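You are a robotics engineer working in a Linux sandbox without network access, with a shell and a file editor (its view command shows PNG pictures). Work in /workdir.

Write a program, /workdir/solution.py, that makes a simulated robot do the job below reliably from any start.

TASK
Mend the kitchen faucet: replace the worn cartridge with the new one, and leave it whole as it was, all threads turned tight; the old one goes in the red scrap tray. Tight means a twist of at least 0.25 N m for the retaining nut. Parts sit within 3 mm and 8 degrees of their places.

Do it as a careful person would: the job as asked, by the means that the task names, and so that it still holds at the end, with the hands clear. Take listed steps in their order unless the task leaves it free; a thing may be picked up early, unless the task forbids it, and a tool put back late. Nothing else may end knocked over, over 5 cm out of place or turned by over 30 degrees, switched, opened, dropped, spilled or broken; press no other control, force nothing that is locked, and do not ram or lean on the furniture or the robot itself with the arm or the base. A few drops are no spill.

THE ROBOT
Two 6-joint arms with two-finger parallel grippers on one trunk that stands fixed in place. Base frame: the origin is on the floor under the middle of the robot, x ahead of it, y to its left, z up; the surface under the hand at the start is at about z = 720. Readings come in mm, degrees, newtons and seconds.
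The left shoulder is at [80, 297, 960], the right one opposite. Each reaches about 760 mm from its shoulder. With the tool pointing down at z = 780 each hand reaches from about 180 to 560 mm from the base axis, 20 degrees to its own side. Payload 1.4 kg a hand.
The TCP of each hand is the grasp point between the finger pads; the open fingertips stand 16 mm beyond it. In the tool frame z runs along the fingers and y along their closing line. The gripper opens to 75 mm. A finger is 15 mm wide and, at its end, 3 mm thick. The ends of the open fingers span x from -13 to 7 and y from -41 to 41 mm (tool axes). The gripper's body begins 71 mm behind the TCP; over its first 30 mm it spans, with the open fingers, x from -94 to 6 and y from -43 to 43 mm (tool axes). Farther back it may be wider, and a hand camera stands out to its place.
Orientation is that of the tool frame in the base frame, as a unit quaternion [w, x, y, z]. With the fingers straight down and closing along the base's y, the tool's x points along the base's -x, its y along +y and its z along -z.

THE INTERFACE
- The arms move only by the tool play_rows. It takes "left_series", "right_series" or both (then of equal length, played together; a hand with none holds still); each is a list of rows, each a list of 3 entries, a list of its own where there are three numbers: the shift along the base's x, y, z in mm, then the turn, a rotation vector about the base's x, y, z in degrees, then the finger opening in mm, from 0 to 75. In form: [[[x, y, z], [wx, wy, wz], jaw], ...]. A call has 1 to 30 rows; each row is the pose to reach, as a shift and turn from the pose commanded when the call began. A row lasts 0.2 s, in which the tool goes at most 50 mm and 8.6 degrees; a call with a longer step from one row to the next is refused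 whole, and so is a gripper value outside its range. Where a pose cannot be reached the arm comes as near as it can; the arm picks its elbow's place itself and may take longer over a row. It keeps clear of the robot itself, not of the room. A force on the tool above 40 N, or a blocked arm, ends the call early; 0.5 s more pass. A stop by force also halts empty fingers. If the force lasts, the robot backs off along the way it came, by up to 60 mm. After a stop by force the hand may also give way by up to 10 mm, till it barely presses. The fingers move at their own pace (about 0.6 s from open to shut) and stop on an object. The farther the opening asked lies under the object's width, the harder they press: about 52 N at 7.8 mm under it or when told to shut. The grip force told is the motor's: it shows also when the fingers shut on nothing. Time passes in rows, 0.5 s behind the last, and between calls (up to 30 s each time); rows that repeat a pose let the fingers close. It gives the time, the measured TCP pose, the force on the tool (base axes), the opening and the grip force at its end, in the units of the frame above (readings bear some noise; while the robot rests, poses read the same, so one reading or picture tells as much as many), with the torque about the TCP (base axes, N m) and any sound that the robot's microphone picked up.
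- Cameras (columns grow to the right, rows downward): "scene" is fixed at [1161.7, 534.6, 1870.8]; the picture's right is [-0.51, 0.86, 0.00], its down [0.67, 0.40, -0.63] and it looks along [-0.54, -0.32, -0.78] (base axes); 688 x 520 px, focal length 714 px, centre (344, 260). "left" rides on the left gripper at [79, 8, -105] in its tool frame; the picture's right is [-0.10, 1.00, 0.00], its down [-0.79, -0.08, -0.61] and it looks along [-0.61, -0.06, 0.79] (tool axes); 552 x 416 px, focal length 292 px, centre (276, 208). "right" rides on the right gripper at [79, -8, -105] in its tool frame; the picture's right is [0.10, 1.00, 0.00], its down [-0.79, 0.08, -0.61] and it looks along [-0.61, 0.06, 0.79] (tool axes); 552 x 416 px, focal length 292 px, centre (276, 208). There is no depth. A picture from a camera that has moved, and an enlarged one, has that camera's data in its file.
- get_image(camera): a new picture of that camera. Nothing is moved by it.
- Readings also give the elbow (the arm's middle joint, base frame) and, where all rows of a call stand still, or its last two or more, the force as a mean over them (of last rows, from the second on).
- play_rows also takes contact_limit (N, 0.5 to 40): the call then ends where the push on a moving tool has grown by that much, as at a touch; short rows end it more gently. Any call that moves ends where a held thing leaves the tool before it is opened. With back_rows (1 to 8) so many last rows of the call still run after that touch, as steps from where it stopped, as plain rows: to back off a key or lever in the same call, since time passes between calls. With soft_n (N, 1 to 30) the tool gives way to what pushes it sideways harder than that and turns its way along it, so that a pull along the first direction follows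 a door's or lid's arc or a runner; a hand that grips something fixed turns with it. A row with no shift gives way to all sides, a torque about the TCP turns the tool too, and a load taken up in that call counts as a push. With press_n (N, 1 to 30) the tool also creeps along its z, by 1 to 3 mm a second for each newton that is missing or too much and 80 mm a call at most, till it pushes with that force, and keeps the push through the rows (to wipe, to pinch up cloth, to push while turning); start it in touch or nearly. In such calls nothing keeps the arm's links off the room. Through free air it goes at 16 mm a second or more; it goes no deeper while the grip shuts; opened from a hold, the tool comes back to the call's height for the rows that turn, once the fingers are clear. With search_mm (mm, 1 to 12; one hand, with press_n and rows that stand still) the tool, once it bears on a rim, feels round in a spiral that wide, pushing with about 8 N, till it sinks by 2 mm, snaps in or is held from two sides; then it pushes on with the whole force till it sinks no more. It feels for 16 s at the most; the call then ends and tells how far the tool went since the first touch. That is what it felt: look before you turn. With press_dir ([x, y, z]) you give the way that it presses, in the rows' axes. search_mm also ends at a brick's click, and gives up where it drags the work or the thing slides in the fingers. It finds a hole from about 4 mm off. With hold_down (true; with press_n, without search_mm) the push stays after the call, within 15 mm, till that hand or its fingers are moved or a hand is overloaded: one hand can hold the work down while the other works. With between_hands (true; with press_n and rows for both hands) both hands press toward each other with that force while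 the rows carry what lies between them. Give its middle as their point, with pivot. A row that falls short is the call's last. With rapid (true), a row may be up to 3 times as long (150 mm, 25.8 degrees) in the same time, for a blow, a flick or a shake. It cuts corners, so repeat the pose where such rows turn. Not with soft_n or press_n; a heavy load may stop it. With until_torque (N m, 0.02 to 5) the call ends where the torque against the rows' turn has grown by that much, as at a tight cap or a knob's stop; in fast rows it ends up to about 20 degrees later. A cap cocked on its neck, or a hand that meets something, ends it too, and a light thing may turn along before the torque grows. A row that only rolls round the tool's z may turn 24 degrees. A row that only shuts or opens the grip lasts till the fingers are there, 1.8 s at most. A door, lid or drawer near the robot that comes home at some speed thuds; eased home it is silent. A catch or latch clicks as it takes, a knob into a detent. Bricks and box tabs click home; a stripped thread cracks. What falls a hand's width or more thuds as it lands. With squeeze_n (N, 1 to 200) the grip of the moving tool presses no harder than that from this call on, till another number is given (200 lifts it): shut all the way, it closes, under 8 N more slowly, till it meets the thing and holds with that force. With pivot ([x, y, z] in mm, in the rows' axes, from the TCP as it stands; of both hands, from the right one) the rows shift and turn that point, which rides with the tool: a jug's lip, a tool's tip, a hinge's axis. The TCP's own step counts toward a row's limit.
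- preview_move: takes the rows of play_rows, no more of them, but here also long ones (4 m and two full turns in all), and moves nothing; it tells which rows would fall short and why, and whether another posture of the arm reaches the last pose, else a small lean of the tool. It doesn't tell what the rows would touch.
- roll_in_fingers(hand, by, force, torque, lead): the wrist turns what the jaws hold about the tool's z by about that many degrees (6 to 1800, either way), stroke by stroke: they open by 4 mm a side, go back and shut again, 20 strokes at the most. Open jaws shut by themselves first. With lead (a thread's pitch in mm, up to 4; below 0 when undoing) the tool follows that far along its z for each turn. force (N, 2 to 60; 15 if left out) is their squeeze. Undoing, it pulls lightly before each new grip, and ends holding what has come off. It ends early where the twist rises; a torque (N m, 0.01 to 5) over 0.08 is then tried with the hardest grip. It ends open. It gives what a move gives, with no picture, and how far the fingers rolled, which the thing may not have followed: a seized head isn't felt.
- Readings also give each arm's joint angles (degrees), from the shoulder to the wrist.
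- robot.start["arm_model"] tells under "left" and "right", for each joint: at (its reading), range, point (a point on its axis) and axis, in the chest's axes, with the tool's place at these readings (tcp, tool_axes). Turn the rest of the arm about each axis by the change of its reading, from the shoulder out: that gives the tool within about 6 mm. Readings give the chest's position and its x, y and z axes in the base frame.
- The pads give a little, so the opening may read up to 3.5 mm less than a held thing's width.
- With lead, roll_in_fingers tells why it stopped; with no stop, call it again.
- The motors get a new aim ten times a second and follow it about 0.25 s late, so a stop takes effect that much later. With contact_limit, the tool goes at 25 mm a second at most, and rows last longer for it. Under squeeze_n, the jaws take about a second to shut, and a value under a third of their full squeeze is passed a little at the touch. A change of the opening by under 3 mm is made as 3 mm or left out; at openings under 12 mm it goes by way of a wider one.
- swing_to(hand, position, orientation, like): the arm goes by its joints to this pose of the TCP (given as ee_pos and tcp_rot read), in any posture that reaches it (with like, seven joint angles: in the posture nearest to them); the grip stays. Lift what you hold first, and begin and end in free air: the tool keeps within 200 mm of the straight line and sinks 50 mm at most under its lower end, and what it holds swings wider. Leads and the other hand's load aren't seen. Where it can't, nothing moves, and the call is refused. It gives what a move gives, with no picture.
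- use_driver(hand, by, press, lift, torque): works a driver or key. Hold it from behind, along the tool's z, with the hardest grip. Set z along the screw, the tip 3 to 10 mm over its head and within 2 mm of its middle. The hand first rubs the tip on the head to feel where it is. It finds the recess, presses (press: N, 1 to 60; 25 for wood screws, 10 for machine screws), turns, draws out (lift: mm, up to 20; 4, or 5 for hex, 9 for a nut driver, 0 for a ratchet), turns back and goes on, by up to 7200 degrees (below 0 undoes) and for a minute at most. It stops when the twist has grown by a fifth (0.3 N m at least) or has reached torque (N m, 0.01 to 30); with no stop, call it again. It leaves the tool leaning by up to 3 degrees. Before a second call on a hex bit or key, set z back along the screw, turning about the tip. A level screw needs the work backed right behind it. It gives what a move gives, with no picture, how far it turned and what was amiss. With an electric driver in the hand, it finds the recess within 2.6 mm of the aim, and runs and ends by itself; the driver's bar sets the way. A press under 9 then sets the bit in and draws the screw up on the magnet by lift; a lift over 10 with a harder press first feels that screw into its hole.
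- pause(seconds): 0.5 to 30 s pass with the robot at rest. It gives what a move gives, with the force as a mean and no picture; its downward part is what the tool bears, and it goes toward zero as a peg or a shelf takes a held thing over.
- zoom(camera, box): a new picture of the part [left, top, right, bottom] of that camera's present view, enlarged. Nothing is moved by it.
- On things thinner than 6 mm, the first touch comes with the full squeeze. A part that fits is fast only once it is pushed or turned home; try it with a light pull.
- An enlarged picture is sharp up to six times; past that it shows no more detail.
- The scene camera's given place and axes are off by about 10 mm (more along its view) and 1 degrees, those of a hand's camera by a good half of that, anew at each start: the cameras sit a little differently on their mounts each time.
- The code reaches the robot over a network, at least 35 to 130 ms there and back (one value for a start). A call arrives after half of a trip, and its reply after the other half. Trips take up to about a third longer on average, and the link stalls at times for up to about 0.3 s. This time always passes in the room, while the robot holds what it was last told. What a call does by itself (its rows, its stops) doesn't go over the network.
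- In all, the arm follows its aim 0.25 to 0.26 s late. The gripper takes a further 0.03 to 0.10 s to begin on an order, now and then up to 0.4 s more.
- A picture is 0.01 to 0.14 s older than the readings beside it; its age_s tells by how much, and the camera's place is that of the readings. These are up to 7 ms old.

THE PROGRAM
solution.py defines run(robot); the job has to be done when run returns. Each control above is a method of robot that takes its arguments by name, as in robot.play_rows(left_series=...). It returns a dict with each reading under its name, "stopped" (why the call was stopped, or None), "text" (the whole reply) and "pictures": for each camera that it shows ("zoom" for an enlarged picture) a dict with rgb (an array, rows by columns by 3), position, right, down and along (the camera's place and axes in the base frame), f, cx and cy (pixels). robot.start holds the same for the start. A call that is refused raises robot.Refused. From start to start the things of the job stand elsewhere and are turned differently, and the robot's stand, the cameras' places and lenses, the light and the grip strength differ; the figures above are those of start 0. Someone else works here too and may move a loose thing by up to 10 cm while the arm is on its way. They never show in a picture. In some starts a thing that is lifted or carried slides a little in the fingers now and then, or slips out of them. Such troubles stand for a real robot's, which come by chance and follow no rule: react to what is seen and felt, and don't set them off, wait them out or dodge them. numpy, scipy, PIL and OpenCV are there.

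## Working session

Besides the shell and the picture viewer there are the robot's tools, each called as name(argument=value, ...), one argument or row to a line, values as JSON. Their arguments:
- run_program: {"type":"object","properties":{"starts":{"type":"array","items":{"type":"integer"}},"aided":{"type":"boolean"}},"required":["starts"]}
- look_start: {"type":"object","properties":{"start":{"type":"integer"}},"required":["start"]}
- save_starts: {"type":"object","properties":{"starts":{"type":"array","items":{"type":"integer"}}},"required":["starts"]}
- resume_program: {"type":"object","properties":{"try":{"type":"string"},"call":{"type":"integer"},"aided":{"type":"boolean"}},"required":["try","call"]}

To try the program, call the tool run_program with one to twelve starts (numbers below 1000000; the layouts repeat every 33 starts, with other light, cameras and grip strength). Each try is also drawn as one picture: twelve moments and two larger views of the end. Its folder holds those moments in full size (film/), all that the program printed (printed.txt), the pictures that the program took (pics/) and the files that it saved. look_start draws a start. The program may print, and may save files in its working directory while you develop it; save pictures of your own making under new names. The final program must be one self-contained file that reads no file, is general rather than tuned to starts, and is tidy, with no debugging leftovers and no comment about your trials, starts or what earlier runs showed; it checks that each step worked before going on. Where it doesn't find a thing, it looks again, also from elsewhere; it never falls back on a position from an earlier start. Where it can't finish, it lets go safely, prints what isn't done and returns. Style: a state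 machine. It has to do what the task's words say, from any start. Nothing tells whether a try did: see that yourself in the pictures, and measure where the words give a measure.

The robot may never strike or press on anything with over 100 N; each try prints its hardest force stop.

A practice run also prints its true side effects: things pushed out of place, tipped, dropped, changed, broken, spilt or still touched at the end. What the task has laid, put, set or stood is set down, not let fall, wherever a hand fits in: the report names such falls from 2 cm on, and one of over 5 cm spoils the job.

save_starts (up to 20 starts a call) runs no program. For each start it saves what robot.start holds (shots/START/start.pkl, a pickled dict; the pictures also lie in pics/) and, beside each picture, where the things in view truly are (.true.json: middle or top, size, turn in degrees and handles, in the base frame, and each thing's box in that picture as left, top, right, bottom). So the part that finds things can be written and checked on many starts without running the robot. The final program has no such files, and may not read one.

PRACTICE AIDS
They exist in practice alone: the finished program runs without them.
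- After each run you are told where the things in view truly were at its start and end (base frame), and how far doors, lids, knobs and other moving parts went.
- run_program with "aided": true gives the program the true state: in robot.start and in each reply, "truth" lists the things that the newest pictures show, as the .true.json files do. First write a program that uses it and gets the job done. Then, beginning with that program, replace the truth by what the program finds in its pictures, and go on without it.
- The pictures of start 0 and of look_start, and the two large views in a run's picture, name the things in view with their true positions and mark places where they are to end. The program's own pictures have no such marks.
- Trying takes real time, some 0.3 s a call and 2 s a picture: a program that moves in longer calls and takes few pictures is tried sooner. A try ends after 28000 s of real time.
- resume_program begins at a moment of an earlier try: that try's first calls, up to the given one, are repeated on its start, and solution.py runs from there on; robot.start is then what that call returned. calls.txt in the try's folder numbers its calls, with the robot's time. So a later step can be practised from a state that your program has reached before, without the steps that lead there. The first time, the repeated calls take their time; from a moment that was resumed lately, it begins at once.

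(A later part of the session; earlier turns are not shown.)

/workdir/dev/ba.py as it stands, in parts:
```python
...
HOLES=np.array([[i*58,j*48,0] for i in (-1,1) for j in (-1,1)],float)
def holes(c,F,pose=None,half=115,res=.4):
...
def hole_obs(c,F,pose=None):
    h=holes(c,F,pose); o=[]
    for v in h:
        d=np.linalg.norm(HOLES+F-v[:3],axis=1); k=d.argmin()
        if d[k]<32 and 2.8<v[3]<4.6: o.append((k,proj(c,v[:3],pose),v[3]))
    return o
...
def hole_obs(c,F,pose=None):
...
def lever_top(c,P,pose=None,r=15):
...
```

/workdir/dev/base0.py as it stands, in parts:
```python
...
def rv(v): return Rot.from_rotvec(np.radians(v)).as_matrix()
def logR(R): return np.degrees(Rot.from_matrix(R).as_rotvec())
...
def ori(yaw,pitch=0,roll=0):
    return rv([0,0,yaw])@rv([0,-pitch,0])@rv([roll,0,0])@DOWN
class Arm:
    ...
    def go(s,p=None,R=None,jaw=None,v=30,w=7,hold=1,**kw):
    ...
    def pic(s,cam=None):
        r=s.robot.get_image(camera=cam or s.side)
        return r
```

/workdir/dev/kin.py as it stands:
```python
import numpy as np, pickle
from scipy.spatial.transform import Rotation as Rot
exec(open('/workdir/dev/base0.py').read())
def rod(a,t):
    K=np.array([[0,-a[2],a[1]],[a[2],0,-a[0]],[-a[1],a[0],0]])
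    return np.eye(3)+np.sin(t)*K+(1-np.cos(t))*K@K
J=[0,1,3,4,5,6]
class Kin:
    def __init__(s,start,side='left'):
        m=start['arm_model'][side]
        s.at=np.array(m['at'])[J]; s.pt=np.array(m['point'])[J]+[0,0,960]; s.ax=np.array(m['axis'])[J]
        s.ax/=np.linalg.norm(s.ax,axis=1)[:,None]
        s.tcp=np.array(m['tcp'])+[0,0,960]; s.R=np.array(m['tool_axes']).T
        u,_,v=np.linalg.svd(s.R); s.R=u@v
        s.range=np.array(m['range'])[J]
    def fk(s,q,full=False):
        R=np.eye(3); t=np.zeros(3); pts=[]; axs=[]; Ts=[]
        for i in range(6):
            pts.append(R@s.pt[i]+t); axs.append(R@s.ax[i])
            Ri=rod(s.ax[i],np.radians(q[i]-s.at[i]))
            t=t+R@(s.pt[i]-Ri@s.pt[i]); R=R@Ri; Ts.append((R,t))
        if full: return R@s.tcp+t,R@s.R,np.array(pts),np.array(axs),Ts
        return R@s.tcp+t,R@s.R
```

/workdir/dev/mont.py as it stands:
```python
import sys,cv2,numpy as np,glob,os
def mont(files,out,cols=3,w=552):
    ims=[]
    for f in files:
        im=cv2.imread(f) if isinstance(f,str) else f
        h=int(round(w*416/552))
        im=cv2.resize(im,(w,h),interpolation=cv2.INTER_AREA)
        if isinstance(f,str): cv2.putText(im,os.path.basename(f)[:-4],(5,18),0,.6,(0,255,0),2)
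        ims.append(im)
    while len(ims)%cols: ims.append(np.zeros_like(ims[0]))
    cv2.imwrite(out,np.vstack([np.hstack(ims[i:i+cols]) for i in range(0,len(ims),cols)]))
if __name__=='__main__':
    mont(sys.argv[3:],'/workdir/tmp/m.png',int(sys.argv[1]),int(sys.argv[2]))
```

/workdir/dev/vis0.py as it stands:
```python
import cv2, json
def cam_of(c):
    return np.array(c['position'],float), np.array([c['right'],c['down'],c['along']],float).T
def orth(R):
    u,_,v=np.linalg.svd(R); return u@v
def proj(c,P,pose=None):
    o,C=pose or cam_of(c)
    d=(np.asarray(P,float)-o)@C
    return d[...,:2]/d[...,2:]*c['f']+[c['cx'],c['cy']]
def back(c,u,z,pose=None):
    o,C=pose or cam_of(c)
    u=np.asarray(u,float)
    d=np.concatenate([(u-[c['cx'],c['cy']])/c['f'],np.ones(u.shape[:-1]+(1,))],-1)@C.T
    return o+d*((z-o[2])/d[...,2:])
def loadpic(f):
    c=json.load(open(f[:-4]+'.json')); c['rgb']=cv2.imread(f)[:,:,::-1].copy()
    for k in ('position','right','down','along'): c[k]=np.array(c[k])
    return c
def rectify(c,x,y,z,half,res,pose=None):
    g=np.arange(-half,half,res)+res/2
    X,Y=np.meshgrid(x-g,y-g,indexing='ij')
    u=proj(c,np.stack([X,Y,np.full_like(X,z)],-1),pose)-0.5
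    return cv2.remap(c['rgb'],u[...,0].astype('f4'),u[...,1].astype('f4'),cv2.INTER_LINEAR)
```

View /workdir/tmp/m.png

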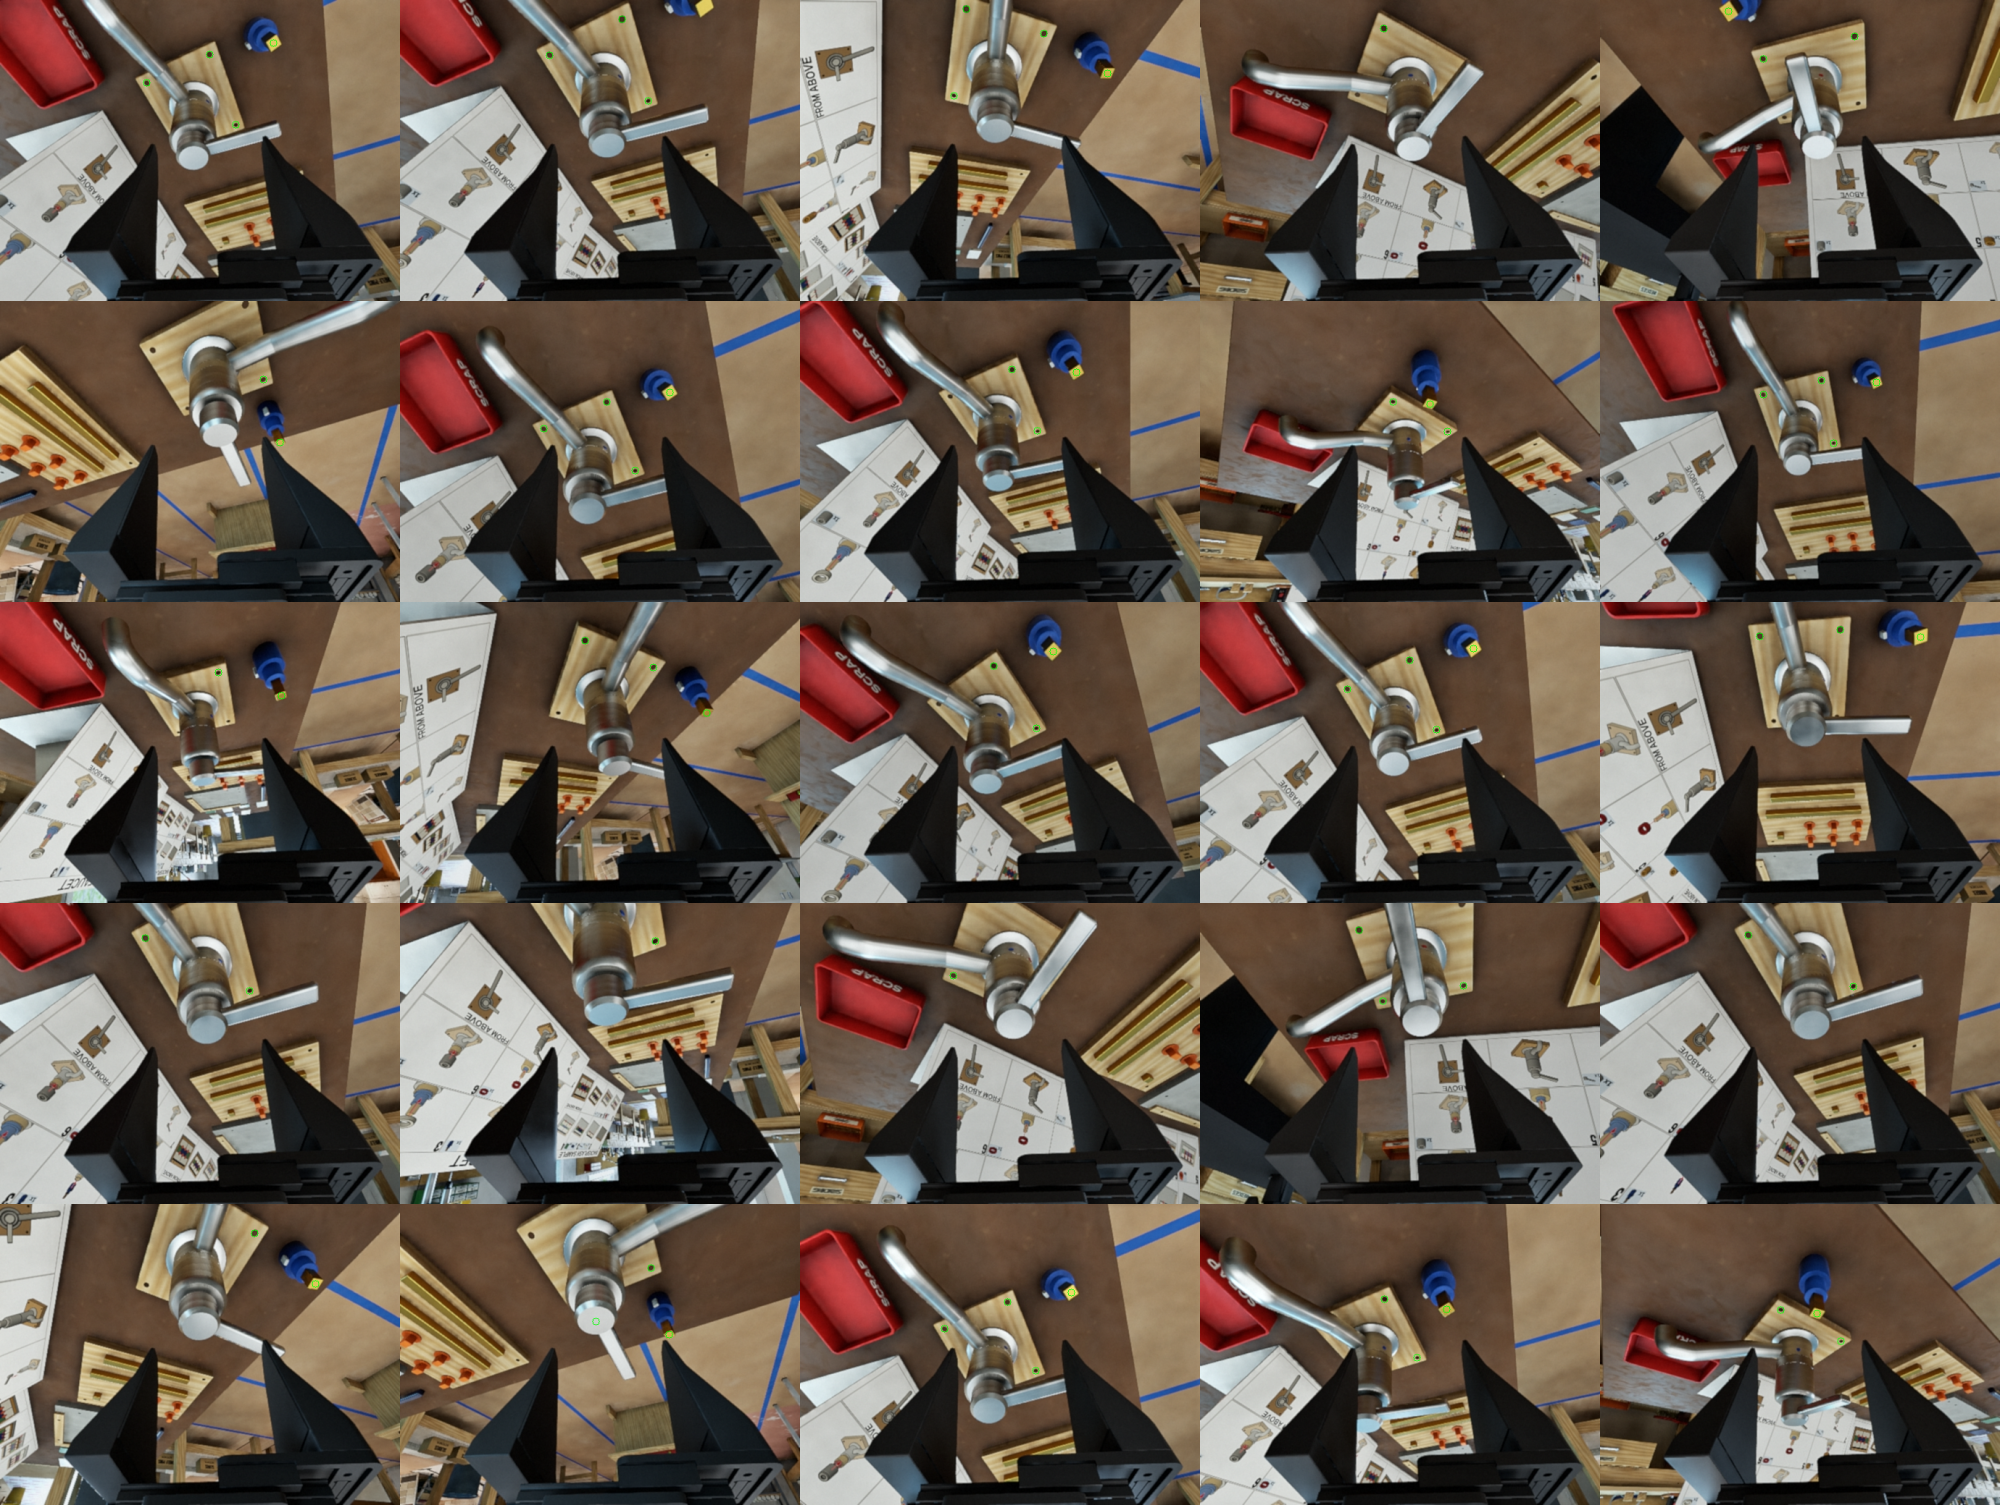

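```bash
cd /workdir; cat >> dev/ba.py <<'E'
MASS=[(1,[80,300,1090],1.5),(2,[200,300,1270],1.0),(3,[335,300,1260],.45),(4,[335,300,1195],.4),(5,[330,300,1130],.7)]
Q0=[0,0,90,90,90,0]
def grav(K,q):
    _,_,pts,axs,Ts=K.fk(q,True); T0=K.fk(Q0,True)[4]; tau=np.zeros(6)
    for l,p,m in MASS:
        p=Ts[l][0]@(T0[l][0].T@(np.array(p)-T0[l][1]))+Ts[l][1]
        for j in range(l+1): tau[j]+=axs[j]@np.cross(p-pts[j],[0,0,-9.81*m])/1000
    return tau
def true_cam(K,v,x,extra=0):
    q=v['q']
    if 'p0' not in v: v['p0']=K.fk(q); v['tau']=grav(K,q); v['cam']=(cam_of(v['c'])[0],orth(cam_of(v['c'])[1]))
    p0,R0=v['p0']; p1,R1=K.fk(q+x[:6]+x[6:12]*v['tau']+extra)
    o,C=v['cam']
    return p1+R1@(R0.T@(o-p0)+x[12:15]),R1@rv(x[15:18])@R0.T@C
E
cat > tmp/g2.py <<'E'
exec(open('/workdir/dev/ba.py').read())
st=pickle.load(open('shots/0/start.pkl','rb')); K=Kin(st)
views=pickle.load(open('tmp/v0.pkl','rb'))
F=np.array([480,120,735.])
sig=np.r_[[3]*6,[.3,.3,.3,1,1,1],[5]*3,[.7]*3, .01,.01,5,2,2,1,1,.3,2,5,5,.01]
def pts(x):
    H=HOLES*[1+x[21]/58,1+x[22]/48,1]+F+[0,0,x[20]]
    return np.vstack([H,[425+x[23],233+x[24],800+x[25]],[480,120,873+x[26]]])
def res(x,sp=False):
    P=pts(x); a=[]
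    for v in views:
        o,C=true_cam(K,v,x); o=o+[x[27],x[28],0]*np.array([1,1,1])*0
        a.append(np.array([(((P[k]-o)@C)[:2]/((P[k]-o)@C)[2]*(1+x[29])-u)*292 for k,u in v['obs']]).ravel())
    if sp: return a
    return np.r_[np.concatenate(a)/.3,x/sig]
x=np.zeros(len(sig))
for it in range(3):
    s=least_squares(res,x,loss='soft_l1',f_scale=2,x_scale=sig); x=s.x
    print(np.std(np.concatenate(res(x,True))),'\n',x[:6],x[6:12],x[12:18],x[18:])
    if it==2: break
    P=pts(x)
    for v in views:
        pose=true_cam(K,v,x); z=v['z']; N=lambda c,u:(u-[c['cx'],c['cy']])/c['f']
        o=[(k,N(z,u)) for k,u,_ in hole_obs(z,F+[0,0,x[20]],pose)]+[e for e in v['obs'] if e[0]==4]
        u,rr,e=lever_top(z,P[5],pose); print('%.2f/%.2f'%(rr,e),end=' ')
        if e<.15: o.append((5,N(z,u)))
        v['obs']=o
for v,a in zip(views,res(x,True)): print(v['q'],v['tau'][1:5],[k for k,_ in v['obs']],a)
pickle.dump((views,x),open('tmp/v1.pkl','wb'))
E
time python3 tmp/g2.py
```

```text
0.8077459372519993 
 [ 0.2   2.18 -2.54 -0.45  1.61  2.24] [ 0.   -0.11  0.63 -1.51 -2.67  0.06] [ 11.98  -3.41 -16.88   0.53   0.62   0.05] [ 0.    0.    1.62  1.82  1.54 -2.33  5.12 -0.15 -1.09  0.    0.   -0.01]
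15.40/0.20 15.68/0.18 15.30/0.17 15.43/0.15 15.52/0.20 15.24/0.17 15.52/0.19 15.83/0.23 12.70/0.55 15.31/0.17 12.02/0.45 14.74/0.24 15.82/0.24 15.73/0.17 16.23/0.25 15.58/0.20 15.80/0.21 15.83/0.23 16.00/0.16 15.59/0.20 15.35/0.19 15.37/0.10 15.51/0.25 15.20/0.55 11.73/0.60 0.8430262251544053 
 [ 0.35  1.75 -2.45 -0.33  1.74  2.28] [ 0.   -0.11  0.63 -1.34 -2.04  0.07] [ 12.85  -3.58 -15.05   0.47   0.53   0.03] [-0.   -0.    1.45  2.13  1.51 -2.8   5.14 -0.15 -2.56  0.    0.   -0.01]
15.67/0.20 15.95/0.18 15.53/0.18 15.65/0.17 15.75/0.21 15.51/0.18 15.82/0.19 16.11/0.24 15.89/0.52 15.54/0.18 12.20/0.76 15.50/0.22 16.07/0.21 15.99/0.20 16.67/0.26 15.88/0.18 16.12/0.28 16.10/0.22 16.26/0.18 15.85/0.19 15.65/0.18 15.62/0.10 15.82/0.24 14.18/0.98 11.87/0.60 0.8321815629790835 
 [ 0.21  1.6  -2.38 -0.29  1.58  2.17] [-0.   -0.1   0.61 -1.25 -1.85  0.08] [ 12.33  -3.6  -13.98   0.5    0.55   0.03] [ 0.   -0.    1.56  2.05  1.52 -2.72  5.2  -0.18 -0.83  0.    0.   -0.01]
[21.6 42.9 56.7 80.1 90.   2.1] [10.98  5.19  0.13 -0.  ] [3, 1, 0, 4] [-0.06  0.48  0.11  0.54 -0.15  0.74  0.28  0.02]
[23.6 35.8 70.4 64.2 90.4  3.5] [10.44  5.46  0.37 -0.01] [3, 0, 1] [-0.1  -0.22  0.15 -0.34  0.78 -0.34]
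[23.5 36.5 66.5 69.4 96.4 42.7] [10.45  5.39  0.31 -0.09] [2, 1, 0, 4] [-0.89 -0.1  -0.12  0.11 -0.8  -0.77  0.01  0.52]
[ 21.9  36.1  69.9  66.3  84.  -37.4] [10.42  5.4   0.31  0.08] [1] [-1.2   0.32]
[ 20.2  40.2  62.3  75.6  80.3 -79.4] [10.72  5.22  0.14  0.14] [2, 3, 1, 4] [-0.46  1.25  0.22  1.91 -0.21  1.5  -0.04  2.44]
[24.8 48.7 48.1 83.9 99.8 94.7] [11.49  5.09  0.06 -0.14] [2, 1, 4] [ 0.28  0.55 -0.13  0.56 -0.48  0.02]
[20.8 49.4 55.3 85.7 90.   1.3] [11.4   4.93 -0.16 -0.  ] [3, 1, 0, 4] [ 0.5  -0.55  0.76  0.14  1.36  0.28 -0.05 -0.79]
[22.3 22.6 90.5 57.5 90.2  2. ] [ 8.68  5.41  0.36 -0.  ] [3, 1, 4] [ 0.1  -0.3   0.58 -0.45  1.09 -0.71]
[  7.    6.9 114.8  43.3  76.7 -41. ] [6.4  5.38 0.49 0.16] [3, 1, 4] [-0.16  0.86 -0.1   0.84 -0.12  1.17]
[21.  39.8 55.8 87.6 86.9 10.3] [10.49  5.04  0.03  0.03] [3, 1, 0, 4] [ 0.01  0.53  0.04  0.29 -0.2   0.49  0.25 -0.44]
[ 32.4   0.3 121.   35.9 101.9  19.1] [ 5.63  5.58  0.69 -0.13] [3, 1, 4] [-1.09 -0.44  0.08 -0.16 -0.52  0.55]
[ 33.6  35.4  72.7  67.1 105.4  60. ] [10.24  5.31  0.22 -0.19] [0, 1, 4] [ 2.45 -0.27  1.72  0.45  0.81  0.54]
[ 19.1  31.4  79.2  63.3  88.5 -11. ] [9.78 5.35 0.28 0.02] [3, 1, 4] [-0.81  0.49 -0.51  0.31 -0.41  0.48]
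[21.6 43.1 56.9 80.1 89.9  1.7] [11.    5.18  0.11 -0.  ] [3, 1, 0, 4] [ 0.15 -0.86  0.54 -1.15  0.17 -0.79  0.9  -1.9 ]
[21.8 55.5 36.6 87.  89.9 21.6] [12.11  5.09  0.14 -0.01] [1, 0, 4] [ 0.03  0.42 -0.06  0.14 -0.23  0.39]
[23.6 42.4 59.6 68.6 90.5  3.8] [11.18  5.44  0.36 -0.01] [3, 0] [ 0.36 -0.29  0.57 -0.35]
[24.1 22.3 94.1 34.2 91.9  3.7] [ 9.07  5.84  0.84 -0.02] [3] [0.23 2.95]
[ 24.7  42.3  59.3  70.1  84.4 -34.5] [11.14  5.4   0.33  0.08] [0] [ 0.31 -0.17]
[ 25.5  42.1  59.9  75.5  80.7 -73.7] [10.95  5.24  0.16  0.13] [2, 1, 0] [ 0.13 -1.67 -0.53 -1.21 -0.3  -0.65]
[23.6 42.4 59.1 68.7 90.2  3.1] [11.19  5.45  0.37 -0.  ] [3, 0] [-2.45  0.89 -2.5  -0.02]
[22.1 42.1 59.7 72.1 97.4 51.3] [11.05  5.34  0.26 -0.1 ] [2, 1, 4] [-1.33 -1.59 -0.33 -0.92 -1.08 -0.24]
[21.8 41.6 60.7 77.9 99.8 91.6] [10.81  5.16  0.08 -0.14] [1, 4, 5] [-0.08 -0.88 -0.35 -0.57 -2.13  0.02]
[21.  49.  55.6 85.1 89.9  1.4] [11.38  4.95 -0.14 -0.  ] [3, 1, 0, 4] [ 0.64  0.34  0.8   0.91  1.23  1.2  -0.03 -0.22]
[ 16.6  21.8 100.7  47.8  89.6  -3.2] [8.4  5.24 0.37 0.01] [3, 1, 4] [-0.95 -0.82 -0.26 -0.71 -0.27 -0.26]
[  6.7  13.  112.7  39.8  76.8 -41.3] [7.17 5.26 0.48 0.16] [3, 1, 4] [ 0.69 -0.52  0.84 -0.3   1.24 -0.38]
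real	0m21.425s
user	0m19.633s
sys	0m0.469s
```

```bash
cd /workdir; cat > tmp/g3.py <<'E'
exec(open('/workdir/dev/ba.py').read())
out=[]
for s in range(20):
    c=pickle.load(open(f'shots/{s}/start.pkl','rb'))['pictures']['scene']
    T={t['name']:t for t in json.load(open(f'shots/{s}/pics/000_scene.true.json'))['things']}
    F=np.array(T['dome cover']['centre'][:2]+[735])
    h=holes(c,F)
    h=h[h[:,4].argsort()[::-1]]
    o=hole_obs(c,F)
    P={k:back(c,u,735) for k,u,_ in o}
    g=lambda a,b:np.linalg.norm(P[a]-P[b]) if a in P and b in P else np.nan
    out.append([g(0,2),g(1,3),g(0,1),g(2,3)])
    print(s,len(o),np.array(out[-1]))
print(np.nanmean(out,0),np.nanstd(out,0))
E
python3 tmp/g3.py
```

```text
0 0 [nan nan nan nan]
1 0 [nan nan nan nan]
2 0 [nan nan nan nan]
3 1 [nan nan nan nan]
4 2 [   nan 114.08    nan    nan]
5 2 [   nan 114.13    nan    nan]
6 2 [nan nan nan nan]
7 0 [nan nan nan nan]
8 0 [nan nan nan nan]
9 0 [nan nan nan nan]
10 3 [   nan 111.85    nan  95.35]
11 1 [nan nan nan nan]
12 4 [115.42 115.54  95.39  95.87]
13 1 [nan nan nan nan]
14 0 [nan nan nan nan]
15 2 [   nan 114.44    nan    nan]
16 0 [nan nan nan nan]
17 0 [nan nan nan nan]
18 0 [nan nan nan nan]
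19 0 [nan nan nan nan]
[115.42 114.01  95.39  95.61] [0.   1.2  0.   0.26]
```

```bash
cd /workdir; cat > tmp/g4.py <<'E'
exec(open('/workdir/dev/ba.py').read())
st=pickle.load(open('shots/0/start.pkl','rb')); K=Kin(st)
views,xm=pickle.load(open('tmp/v1.pkl','rb'))
F=np.array([480,120,735.])
sift=cv2.SIFT_create(3000,contrastThreshold=0.015,enable_precise_upscale=True)
for v in views:
    g=cv2.cvtColor(v['c']['rgb'],cv2.COLOR_RGB2GRAY)
    m=(ndi.minimum_filter(cv2.GaussianBlur(g,(0,0),2),5)>45).astype(np.uint8); m[345:]=0
    kp,de=sift.detectAndCompute(g,m)
    v['u']=(np.array([k.pt for k in kp])+.5-[276,208])/v['c']['f']; v['de']=de
N=len(views); P=[true_cam(K,v,xm) for v in views]; P0=list(P)
h1=lambda u:np.c_[u,np.ones(len(u))]
def epi(A,B,ua,ub):
    da=h1(ua)@A[1].T; db=h1(ub)@B[1].T; t=A[0]-B[0]
    na=np.cross(t,da); nb=np.cross(t,db)
    return (na*db).sum(1)/np.sqrt((((na@B[1])[:,:2])**2).sum(1)+(((nb@A[1])[:,:2])**2).sum(1))*292
pairs=[]; bf=cv2.BFMatcher()
for i in range(N):
    for j in range(i):
        if np.linalg.norm(P[i][0]-P[j][0])<15: continue
        a,b=views[i],views[j]
        ms=[m for m,n in bf.knnMatch(a['de'],b['de'],2) if m.distance<.7*n.distance]
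        if len(ms)<15: continue
        ua=np.array([a['u'][m.queryIdx] for m in ms]); ub=np.array([b['u'][m.trainIdx] for m in ms])
        k=(np.linalg.norm(ua-ub,axis=1)>.005)&(abs(epi(P[i],P[j],ua,ub))<8)
        if k.sum()>=15: pairs.append((i,j,ua[k],ub[k]))
def upd(A,d): return (A[0]+d[:3],rv(d[3:])@A[1])
X=np.vstack([HOLES+F,[425,233,800],[480,120,873]]); X0=X.copy()
XS=np.array([[3,3,.05]]*4+[[30,30,30],[30,30,30]],float); XS[1]=.001; XS[3]=.001
for it in range(25):
    n=6*N+18; H=np.zeros((n,n)); g=np.zeros(n); E=[];E2=[]
    def add(f,idx,sg,sc):
        r=f(np.zeros(len(idx))); Jm=np.array([(f(e*1e-4)-r)/1e-4 for e in np.eye(len(idx))]).T
        w=1/(1+(r/sc)**2)/sg**2
        H[np.ix_(idx,idx)]+=Jm.T@(Jm*w[:,None]); g[idx]+=Jm.T@(w*r); return r
    sc=max(.4,3*.8**it)
    for i,j,ua,ub in pairs:
        E.append(add(lambda d:epi(upd(P[i],d[:6]),upd(P[j],d[6:]),ua,ub),np.r_[6*i:6*i+6,6*j:6*j+6],.6,sc))
    for i,v in enumerate(views):
        for k,u in v['obs']:
            def f(d):
                o,C=upd(P[i],d[:6]); e=(X[k]+d[6:]-o)@C; return (e[:2]/e[2]-u)*292
            E2.append(add(f,np.r_[6*i:6*i+6,6*N+3*k:6*N+3*k+3],.1,sc*2))
    H[range(6*N),range(6*N)]+=1e-3
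    H[range(6*N,n),range(6*N,n)]+=1/XS.ravel()**2; g[6*N:]+=(X-X0).ravel()/XS.ravel()**2
    d=-np.linalg.solve(H,g)
    P=[upd(P[i],d[6*i:6*i+6]) for i in range(N)]; X=X+d[6*N:].reshape(6,3)
    if it%4==0: print(np.median(abs(np.concatenate(E))),np.std(E2))
print(X)
for i,v in enumerate(views):
    o,C=v['cam']; print(i,v['q'],P[i][0]-o,logR(P[i][1]@C.T),'  vs model',P[i][0]-P0[i][0],logR(P[i][1]@P0[i][1].T))
pickle.dump(P,open('tmp/P0.pkl','wb'))
for i,v in enumerate(views):
    u,rr,e=lever_top(v['z'],np.array([480,120,873.]),P[i]); print(back(v['z'],u,873,P[i]),'%.2f/%.2f'%(rr,e))
E
time python3 tmp/g4.py
```

```text
0.7963114324310803 2.7991054048351165
0.2009535372635333 0.0935010425965822
0.18688797667537782 0.05405873601255988
0.18391985889273443 0.04482304493805652
0.1838020592464395 0.044332229850927524
0.18432299545598557 0.04420898863583539
0.18467901928078434 0.044161324343588396
[[421.92  72.07 735.  ]
 [422.   168.   735.  ]
 [537.92  71.75 735.  ]
 [538.   168.   735.  ]
 [425.05 235.06 796.16]
 [478.99 117.   870.43]]
0 [21.6 42.9 56.7 80.1 90.   2.1] [-8.72 -3.45  0.59] [1.14 1.32 1.87]   vs model [ 5.77  0.53 -8.06] [-0.34  0.48 -0.05]
1 [23.6 35.8 70.4 64.2 90.4  3.5] [-9.76 -2.21 -1.86] [1.01 1.7  1.81]   vs model [ 7.07  0.7  -6.85] [-0.13  0.87 -0.26]
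2 [23.5 36.5 66.5 69.4 96.4 42.7] [ -5.01 -10.26  -3.44] [0.57 0.98 1.68]   vs model [ 5.71  2.27 -5.82] [-0.35  0.75 -0.34]
3 [ 21.9  36.1  69.9  66.3  84.  -37.4] [-10.19   4.98  -0.53] [1.77 1.89 1.64]   vs model [ 4.93 -3.45 -7.48] [ 0.11  0.7  -0.36]
4 [ 20.2  40.2  62.3  75.6  80.3 -79.4] [-3.36 10.98 -0.5 ] [2.35 1.57 1.44]   vs model [ 2.75 -4.94 -8.02] [ 0.1   0.49 -0.4 ]
5 [24.8 48.7 48.1 83.9 99.8 94.7] [  7.07 -10.7   -7.07] [0.82 0.08 1.7 ]   vs model [ 4.37  5.19 -8.06] [-0.39  0.78 -0.05]
6 [20.8 49.4 55.3 85.7 90.   1.3] [-7.13 -3.38  1.52] [1.39 1.13 1.74]   vs model [  5.32   1.36 -10.77] [-0.5   0.25  0.06]
7 [22.3 22.6 90.5 57.5 90.2  2. ] [-10.11  -2.03  -1.26] [0.96 1.66 1.87]   vs model [ 6.86  0.55 -6.31] [-0.25  0.64 -0.2 ]
8 [  7.    6.9 114.8  43.3  76.7 -41. ] [-11.66   3.72  -2.5 ] [0.86 2.37 1.64]   vs model [ 6.79 -3.94 -5.82] [-0.16  0.32 -0.32]
9 [21.  39.8 55.8 87.6 86.9 10.3] [-7.51 -5.33  0.98] [1.25 1.15 1.79]   vs model [ 4.59  0.63 -8.68] [-0.27  0.18 -0.05]
10 [ 32.4   0.3 121.   35.9 101.9  19.1] [-9.4  -3.01 -6.43] [0.54 1.26 1.59]   vs model [ 9.12  1.64 -4.68] [-0.11  0.73 -0.63]
11 [ 33.6  35.4  72.7  67.1 105.4  60. ] [-3.43 -8.39 -7.19] [0.88 0.37 1.45]   vs model [ 6.29  5.51 -6.46] [-0.07  0.88 -0.42]
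12 [ 19.1  31.4  79.2  63.3  88.5 -11. ] [-10.84  -1.67   0.37] [1.21 1.69 1.68]   vs model [ 5.95 -1.55 -6.73] [-0.18  0.56 -0.33]
13 [21.6 43.1 56.9 80.1 89.9  1.7] [-9.07 -2.8   0.39] [1.24 1.47 1.81]   vs model [ 5.39  1.07 -8.43] [-0.27  0.62 -0.1 ]
14 [21.8 55.5 36.6 87.  89.9 21.6] [-7.03 -7.58 -0.72] [1.05 1.12 1.74]   vs model [ 5.29  1.09 -8.45] [-0.16  0.59 -0.19]
15 [23.6 42.4 59.6 68.6 90.5  3.8] [-9.9  -2.47 -1.66] [1.07 1.67 1.91]   vs model [ 6.69  0.72 -6.92] [-0.05  0.92 -0.16]
16 [24.1 22.3 94.1 34.2 91.9  3.7] [-10.52  -1.73  -6.41] [0.42 2.01 1.75]   vs model [ 9.56 -0.02 -3.66] [ 0.1   1.11 -0.44]
17 [ 24.7  42.3  59.3  70.1  84.4 -34.5] [-9.45  6.48 -0.25] [1.84 1.77 1.87]   vs model [ 5.52 -1.73 -7.22] [ 0.21  0.74 -0.14]
18 [ 25.5  42.1  59.9  75.5  80.7 -73.7] [-2.5  12.88 -0.26] [2.68 1.55 1.76]   vs model [ 3.66 -2.91 -8.07] [ 0.42  0.66 -0.09]
19 [23.6 42.4 59.1 68.7 90.2  3.1] [-10.72  -3.87  -1.44] [0.98 1.62 1.57]   vs model [ 5.91 -0.93 -6.63] [-0.12  0.85 -0.5 ]
20 [22.1 42.1 59.7 72.1 97.4 51.3] [ -3.7  -11.84  -4.67] [0.53 0.89 1.45]   vs model [ 4.68  2.31 -6.84] [-0.39  0.84 -0.53]
21 [21.8 41.6 60.7 77.9 99.8 91.6] [  5.87 -13.42  -6.52] [0.85 0.2  1.48]   vs model [ 3.45  2.3  -7.02] [-0.4   0.71 -0.29]
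22 [21.  49.  55.6 85.1 89.9  1.4] [-7.76 -3.33  1.85] [1.31 0.94 1.82]   vs model [  4.88   1.31 -10.24] [-0.55  0.06  0.12]
23 [ 16.6  21.8 100.7  47.8  89.6  -3.2] [-10.55  -3.61  -0.68] [0.88 1.78 1.61]   vs model [ 7.21 -1.07 -6.37] [-0.24  0.67 -0.46]
24 [  6.7  13.  112.7  39.8  76.8 -41.3] [-11.68   4.37  -2.39] [0.82 2.44 1.75]   vs model [ 7.   -3.21 -6.18] [-0.19  0.53 -0.21]
[474.65 123.64 873.  ] 14.54/0.20
[472.87 123.79 873.  ] 14.18/0.15
[473.43 118.79 873.  ] 14.33/0.20
[475.89 127.89 873.  ] 14.40/0.12
[481.29 128.93 873.  ] 14.59/0.18
[478.23 113.6  873.  ] 14.07/0.18
[474.11 124.01 873.  ] 14.46/0.19
[470.2  124.66 873.  ] 14.82/0.23
[466.44 107.77 873.  ] 14.78/0.54
[474.64 122.66 873.  ] 14.63/0.18
[474.2  134.22 873.  ] 13.71/0.59
[484.08 154.01 873.  ] 12.31/0.89
[472.54 126.2  873.  ] 14.87/0.22
[474.51 123.64 873.  ] 14.71/0.24
[474.56 119.33 873.  ] 15.55/0.26
[474.21 122.81 873.  ] 14.40/0.21
[469.29 124.01 873.  ] 14.51/0.21
[476.91 125.72 873.  ] 14.79/0.22
[481.15 125.86 873.  ] 14.91/0.14
[474.22 122.86 873.  ] 14.40/0.22
[474.43 117.85 873.  ] 14.23/0.18
[478.09 115.   873.  ] 14.31/0.10
[473.71 123.88 873.  ] 14.85/0.21
[466.73 131.62 873.  ] 13.28/0.66
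[474.3  100.83 873.  ] 12.28/0.64
real	0m20.784s
user	0m19.673s
sys	0m0.539s
```

```bash
cd /workdir; cat > tmp/g5.py <<'E'
exec(open('/workdir/dev/ba.py').read())
st=pickle.load(open('shots/0/start.pkl','rb')); K=Kin(st)
views,xm=pickle.load(open('tmp/v1.pkl','rb')); P=pickle.load(open('tmp/P0.pkl','rb'))
F=np.array([480,120,735.])
# lever top by triangulation
A=np.zeros((3,3));b=np.zeros(3)
for i,v in enumerate(views):
    u,rr,e=lever_top(v['z'],np.array([480,120,863.]),P[i]); Q=back(v['z'],u,863,P[i])
    if e<.2:
        d=Q-P[i][0]; d/=np.linalg.norm(d); M=np.eye(3)-np.outer(d,d); A+=M;b+=M@Q; print(Q,rr,e)
print(np.linalg.solve(A,b))
for name,sig in [('full',np.r_[[3]*6,[.3,.3,.3,1,1,1],[5]*3,[.7]*3, .5,.5,.5,.01,.01,.01,.005]),('nocomp',np.r_[[3]*6,[1e-4]*6,[5]*3,[.7]*3, .5,.5,.5,.01,.01,.01,.005]),('base',np.r_[[3]*6,[.3,.3,.3,1,1,1],[5]*3,[.7]*3, 5,5,5,1,1,1,.005])]:
    def res(x,sp=False):
        a=[]
        for v,(o1,C1) in zip(views,P):
            o,C=true_cam(K,v,x)
            o1=F+[0,0,3]+x[18:21]+rv(x[21:24])@(o1-F)*(1+x[24]); C1=rv(x[21:24])@C1
            a.append(np.r_[o1-o,logR(C1@C.T)])
        if sp: return np.array(a)
        return np.r_[(np.array(a)/[.6,.6,.6,.12,.12,.12]).ravel(),x/sig]
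    x=least_squares(res,sig*0,x_scale=sig).x
    print(name,res(x,True).std(0),'\n',x[:6],x[6:12],x[12:18],x[18:24],x[24]*100)
    if name=='full': xf=x
print(res(x,True))
print(list(np.round(xf[:18],3)))
E
time python3 tmp/g5.py
```

```text
[482.03 120.27 863.  ] 15.393467913823176 0.18393704247324028
[481.09 119.43 863.  ] 15.48299543148969 0.162315541042096
[479.89 119.01 863.  ] 15.647403687081322 0.19984376494767275
[480.76 123.1  863.  ] 15.164889012009835 0.19349312083000125
[482.01 119.79 863.  ] 15.435070478496254 0.19211379876814405
[482.08 123.55 863.  ] 14.272906674885876 0.15633652146068044
[480.43 118.4  863.  ] 15.996051770374297 0.18992806195479162
[481.71 121.65 863.  ] 15.31362887135371 0.16928976368177828
[481.46 122.49 863.  ] 15.421109330852486 0.11395291345525216
[480.19 120.97 865.17]
full [0.52 0.89 0.54 0.12 0.1  0.14] 
 [ 0.04  0.91 -2.13  0.9   1.22  1.83] [-0.   -0.02  0.35  0.18  0.39  0.09] [ 9.54 -3.16 -4.09  0.62  0.48  0.08] [-2.6   0.75 -0.25 -0.   -0.    0.  ] 0.025153405843054207
nocomp [0.49 0.88 0.6  0.12 0.16 0.14] 
 [ 0.04  0.61 -0.02  0.73  1.23  1.83] [ 0. -0.  0.  0.  0.  0.] [ 9.76 -3.14 -5.35  0.63  0.55  0.08] [-2.84  0.77 -0.12 -0.   -0.    0.  ] 0.23410437856183874
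base [0.42 0.77 0.28 0.08 0.08 0.12] 
 [-0.18  0.14  0.31  1.19  0.84  1.94] [0.   0.04 0.   0.75 1.47 0.04] [10.06 -3.13 -1.53  0.63  0.39  0.06] [-9.25  2.78 -4.4  -0.08  0.88  0.33] 0.007811845437269771
[[ 0.35  0.16  0.15 -0.05 -0.06  0.12]
 [ 0.32  0.52 -0.33 -0.02  0.11  0.05]
 [-0.   -0.42  0.47 -0.06  0.01 -0.02]
 [-0.72 -0.99 -0.27  0.07  0.02 -0.11]
 [-0.41 -1.17  0.35 -0.02 -0.07 -0.2 ]
 [ 0.95  0.99  0.06 -0.07  0.06  0.11]
 [ 0.44  0.69 -0.76 -0.04  0.03  0.06]
 [ 0.16  0.51  0.02 -0.02  0.1   0.11]
 [-0.05  0.19 -0.03 -0.04 -0.05 -0.06]
 [ 0.49  0.34 -0.04  0.01 -0.13  0.07]
 [ 0.26 -0.37 -0.02 -0.04 -0.06  0.01]
 [-0.27  1.16 -0.24  0.21  0.01 -0.12]
 [-0.46 -0.86  0.34  0.08  0.01 -0.09]
 [-0.04  0.73 -0.14  0.02  0.1   0.06]
 [ 0.02 -0.15  0.21  0.02 -0.14 -0.01]
 [ 0.06  0.42 -0.07  0.02  0.07  0.15]
 [ 0.68  0.09 -0.27 -0.14 -0.07  0.15]
 [-0.1   0.49  0.26  0.06 -0.05  0.12]
 [ 0.35  0.51  0.46  0.17  0.05  0.1 ]
 [-0.67 -1.15  0.19 -0.07 -0.01 -0.19]
 [-0.76 -0.8  -0.23 -0.06  0.06 -0.24]
 [-0.03 -1.66  0.11  0.05  0.12 -0.12]
 [-0.07  0.69 -0.33 -0.1  -0.18  0.14]
 [-0.17 -0.82  0.27  0.08  0.09 -0.15]
 [-0.18  0.86 -0.12 -0.08  0.    0.05]]
[np.float64(0.038), np.float64(0.914), np.float64(-2.129), np.float64(0.895), np.float64(1.223), np.float64(1.831), np.float64(-0.0), np.float64(-0.019), np.float64(0.348), np.float64(0.182), np.float64(0.394), np.float64(0.091), np.float64(9.541), np.float64(-3.155), np.float64(-4.086), np.float64(0.616), np.float64(0.476), np.float64(0.085)]
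real	0m10.831s
user	0m10.269s
sys	0m0.250s
```

```bash
cd /workdir; python3 dev/mont.py 5 400 $(for s in $(seq 0 19); do echo shots/$s/pics/000_left.png; done)
cat dev/base0.py - > solution.py <<'E'
def run(robot):
    a=Arm(robot,'left')
    data=[]
    a.go([330,400,900],ori(30,0))
    a.go([330,480,900],ori(60,10))
    for jaw in (75,56,35,13,0):
        r=a.go(jaw=jaw,hold=4)
        r2=a.pic()
        r3=robot.zoom(camera='left',box=[180,160,400,325])
        data.append((r,r2,r3))
    a.go([400,100,930],ori(0,20),jaw=40)
    c=robot.start['pictures']['scene']
    def z():
        d=a.cp-np.array(c['position'])+[0,0,40]; u=np.array([d@c['right'],d@c['down']])/(d@c['along'])*c['f']+[c['cx'],c['cy']]
        robot.zoom(camera='scene',box=[int(u[0]-70),int(u[1]-60),int(u[0]+70),int(u[1]+50)])
    z()
    a.go([400,100,930],ori(-60,40)); z()
    a.go([400,100,930],ori(30,60)); z()
    pickle.dump(data,open('data.pkl','wb'))
E
```

```text
(no output)
```

View /workdir/tmp/m.png

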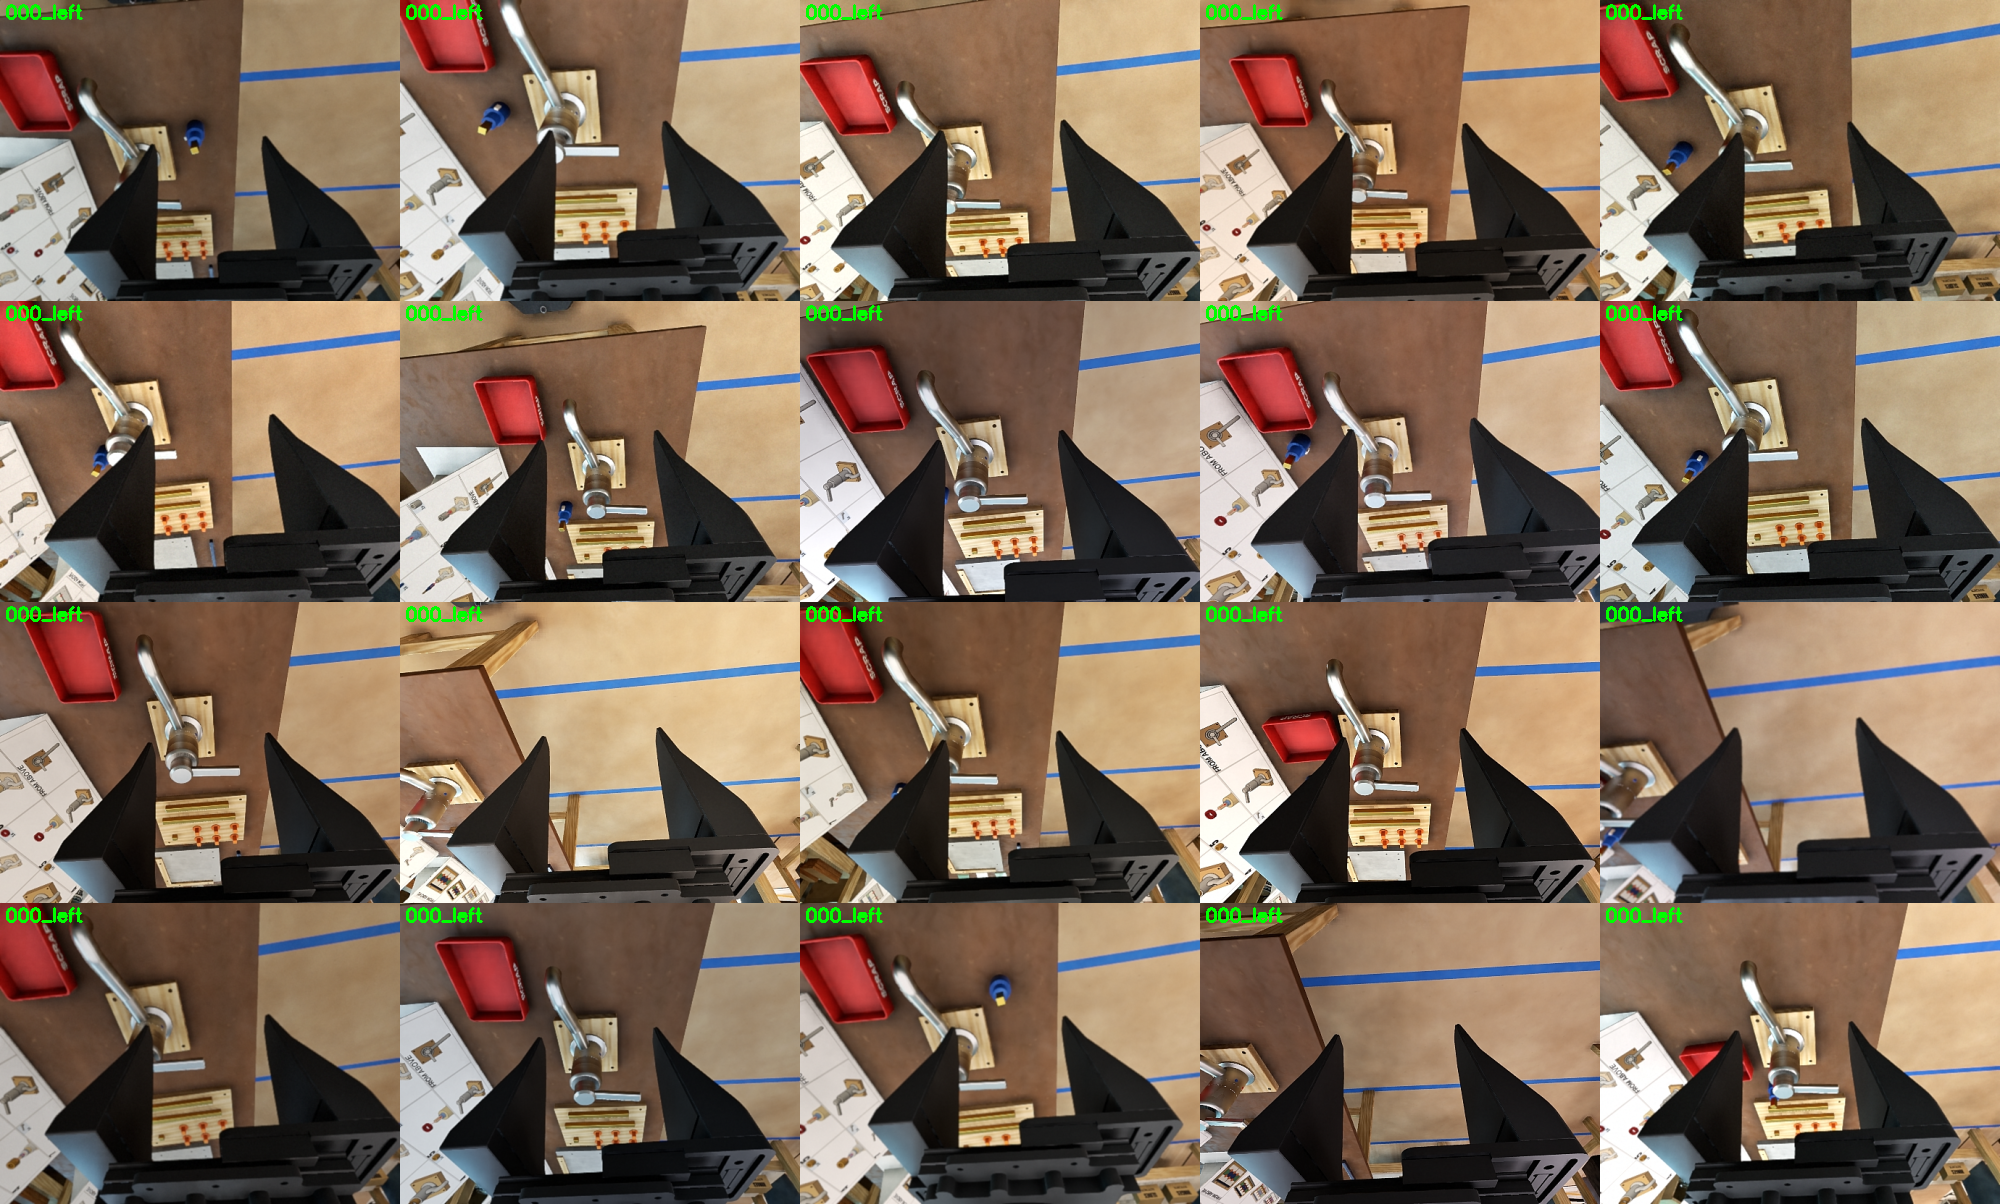

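run_program(
  starts=[0],
  aided=true,
)

```text
start 0: the program ran to its end; ended at 23 s after 23 calls; force stops 0; side effects: none; picture: runs/005_start0/film.png
truly, at the start (base frame, mm): new cartridge middle [425.0, 233.0, 760.0], turned 15.0 degrees; dome cover middle [480.0, 120.0, 817.0], turned 180.0 degrees; lever handle middle [480.0, 156.0, 857.0], turned 180.0 degrees; red scrap tray top [330.0, -30.0, 724.0], turned 177.0 degrees; scrap tray middle [330.0, -30.0, 737.0], turned 177.0 degrees; faucet leaflet middle [632.0, -142.0, 853.0], turned 173.0 degrees
truly, at the end (base frame, mm): new cartridge middle [425.0, 233.0, 760.0], turned 15.0 degrees; dome cover middle [480.0, 120.0, 817.0], turned 180.0 degrees; lever handle middle [480.0, 156.0, 857.0], turned 180.0 degrees; red scrap tray top [330.0, -30.0, 724.0], turned 177.0 degrees; scrap tray middle [330.0, -30.0, 737.0], turned 177.0 degrees; faucet leaflet middle [632.0, -142.0, 853.0], turned 173.0 degrees; short edge trim middle [707.0, 125.0, 740.0], turned -90.0 degrees; long edge trim middle [759.0, 125.0, 740.0], turned -90.0 degrees
go t 2.0 p [327.9 400.  900.9] err [-2.1  0.   0.9] [ 0.11  0.03 -0.2 ] F [-0.7, -1.3, -0.2] M [-0.01, 0.0, 0.0] gap 75.0 0.0 q [-21.7, 15.0, 0.0, 105.9, 59.2, 90.1, 8.2] None []
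go t 3.8 p [327.3 479.7 899.2] err [-2.7 -0.3 -0.8] [-0.33  0.02 -0.29] F [0.5, 1.1, -0.1] M [0.01, 0.01, 0.0] gap 75.0 0.0 q [-35.1, 13.8, 0.0, 106.7, 50.7, 93.9, 24.3] None []
go t 5.4 p [327.3 479.7 899.2] err [-2.7 -0.3 -0.8] [-0.38  0.12 -0.29] F [0.3, 0.6, 0.0] M [-0.01, -0.04, -0.02] gap 75.0 0.0 q [-35.1, 13.8, 0.0, 106.7, 50.7, 93.9, 24.3] None []
go t 7.4 p [327.5 480.6 900.4] err [-2.5  0.6  0.4] [-0.33  0.01 -0.14] F [-1.4, -0.1, -0.1] M [-0.01, -0.01, -0.01] gap 56.0 0.1 q [-35.3, 13.9, 0.0, 106.4, 50.9, 93.9, 24.3] None []
go t 9.4 p [327.5 480.5 900.4] err [-2.5  0.5  0.4] [-0.33  0.01 -0.14] F [0.8, 0.2, -0.1] M [0.03, 0.0, -0.05] gap 35.0 0.2 q [-35.3, 13.9, 0.0, 106.4, 50.9, 93.8, 24.3] None []
go t 11.4 p [327.6 480.3 900.4] err [-2.4  0.3  0.4] [-0.08  0.3  -0.42] F [-0.6, 0.2, 0.8] M [-0.01, 0.03, 0.0] gap 13.0 0.0 q [-35.0, 13.9, 0.0, 106.4, 50.9, 94.2, 24.3] None []
go t 13.4 p [328.2 480.9 900.4] err [-1.8  0.9  0.4] [-0.03  0.18 -0.11] F [-1.1, -0.6, -0.1] M [-0.02, -0.01, -0.01] gap 0.0 40.5 q [-35.1, 14.0, 0.0, 106.2, 50.9, 94.2, 24.5] None []
go t 17.0 p [399.7 100.4 931.6] err [-0.3  0.4  1.6] [-0.53 -0.17  0.37] F [-1.4, -0.1, -1.4] M [-0.02, 0.03, 0.04] gap 40.0 0.1 q [31.5, 19.4, 0.0, 92.5, 50.5, 100.1, 30.3] None []
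go t 19.7 p [399.4 100.8 928. ] err [-0.6  0.8 -2. ] [0.15 0.41 0.23] F [-0.4, 0.2, 0.3] M [-0.01, 0.02, 0.01] gap 40.0 0.0 q [24.2, 6.8, 0.0, 114.5, 24.8, 68.0, -28.8] None []
go t 23.0 p [399.3 100.8 929.8] err [-0.7  0.8 -0.2] [  0.53   2.33 -10.74] F [0.0, 1.3, 0.3] M [-0.01, 0.0, 0.02] gap 40.0 0.1 q [46.5, 9.3, 0.0, 118.7, 19.5, 141.2, 49.0] None []
```

```bash
cd /workdir; python3 dev/mont.py 3 660 $(ls runs/005*/pics/*zoom.png) $(ls runs/005*/pics/*left.png | sed -n 2p); cp tmp/m.png tmp/m2.png
```

```text
(no output)
```

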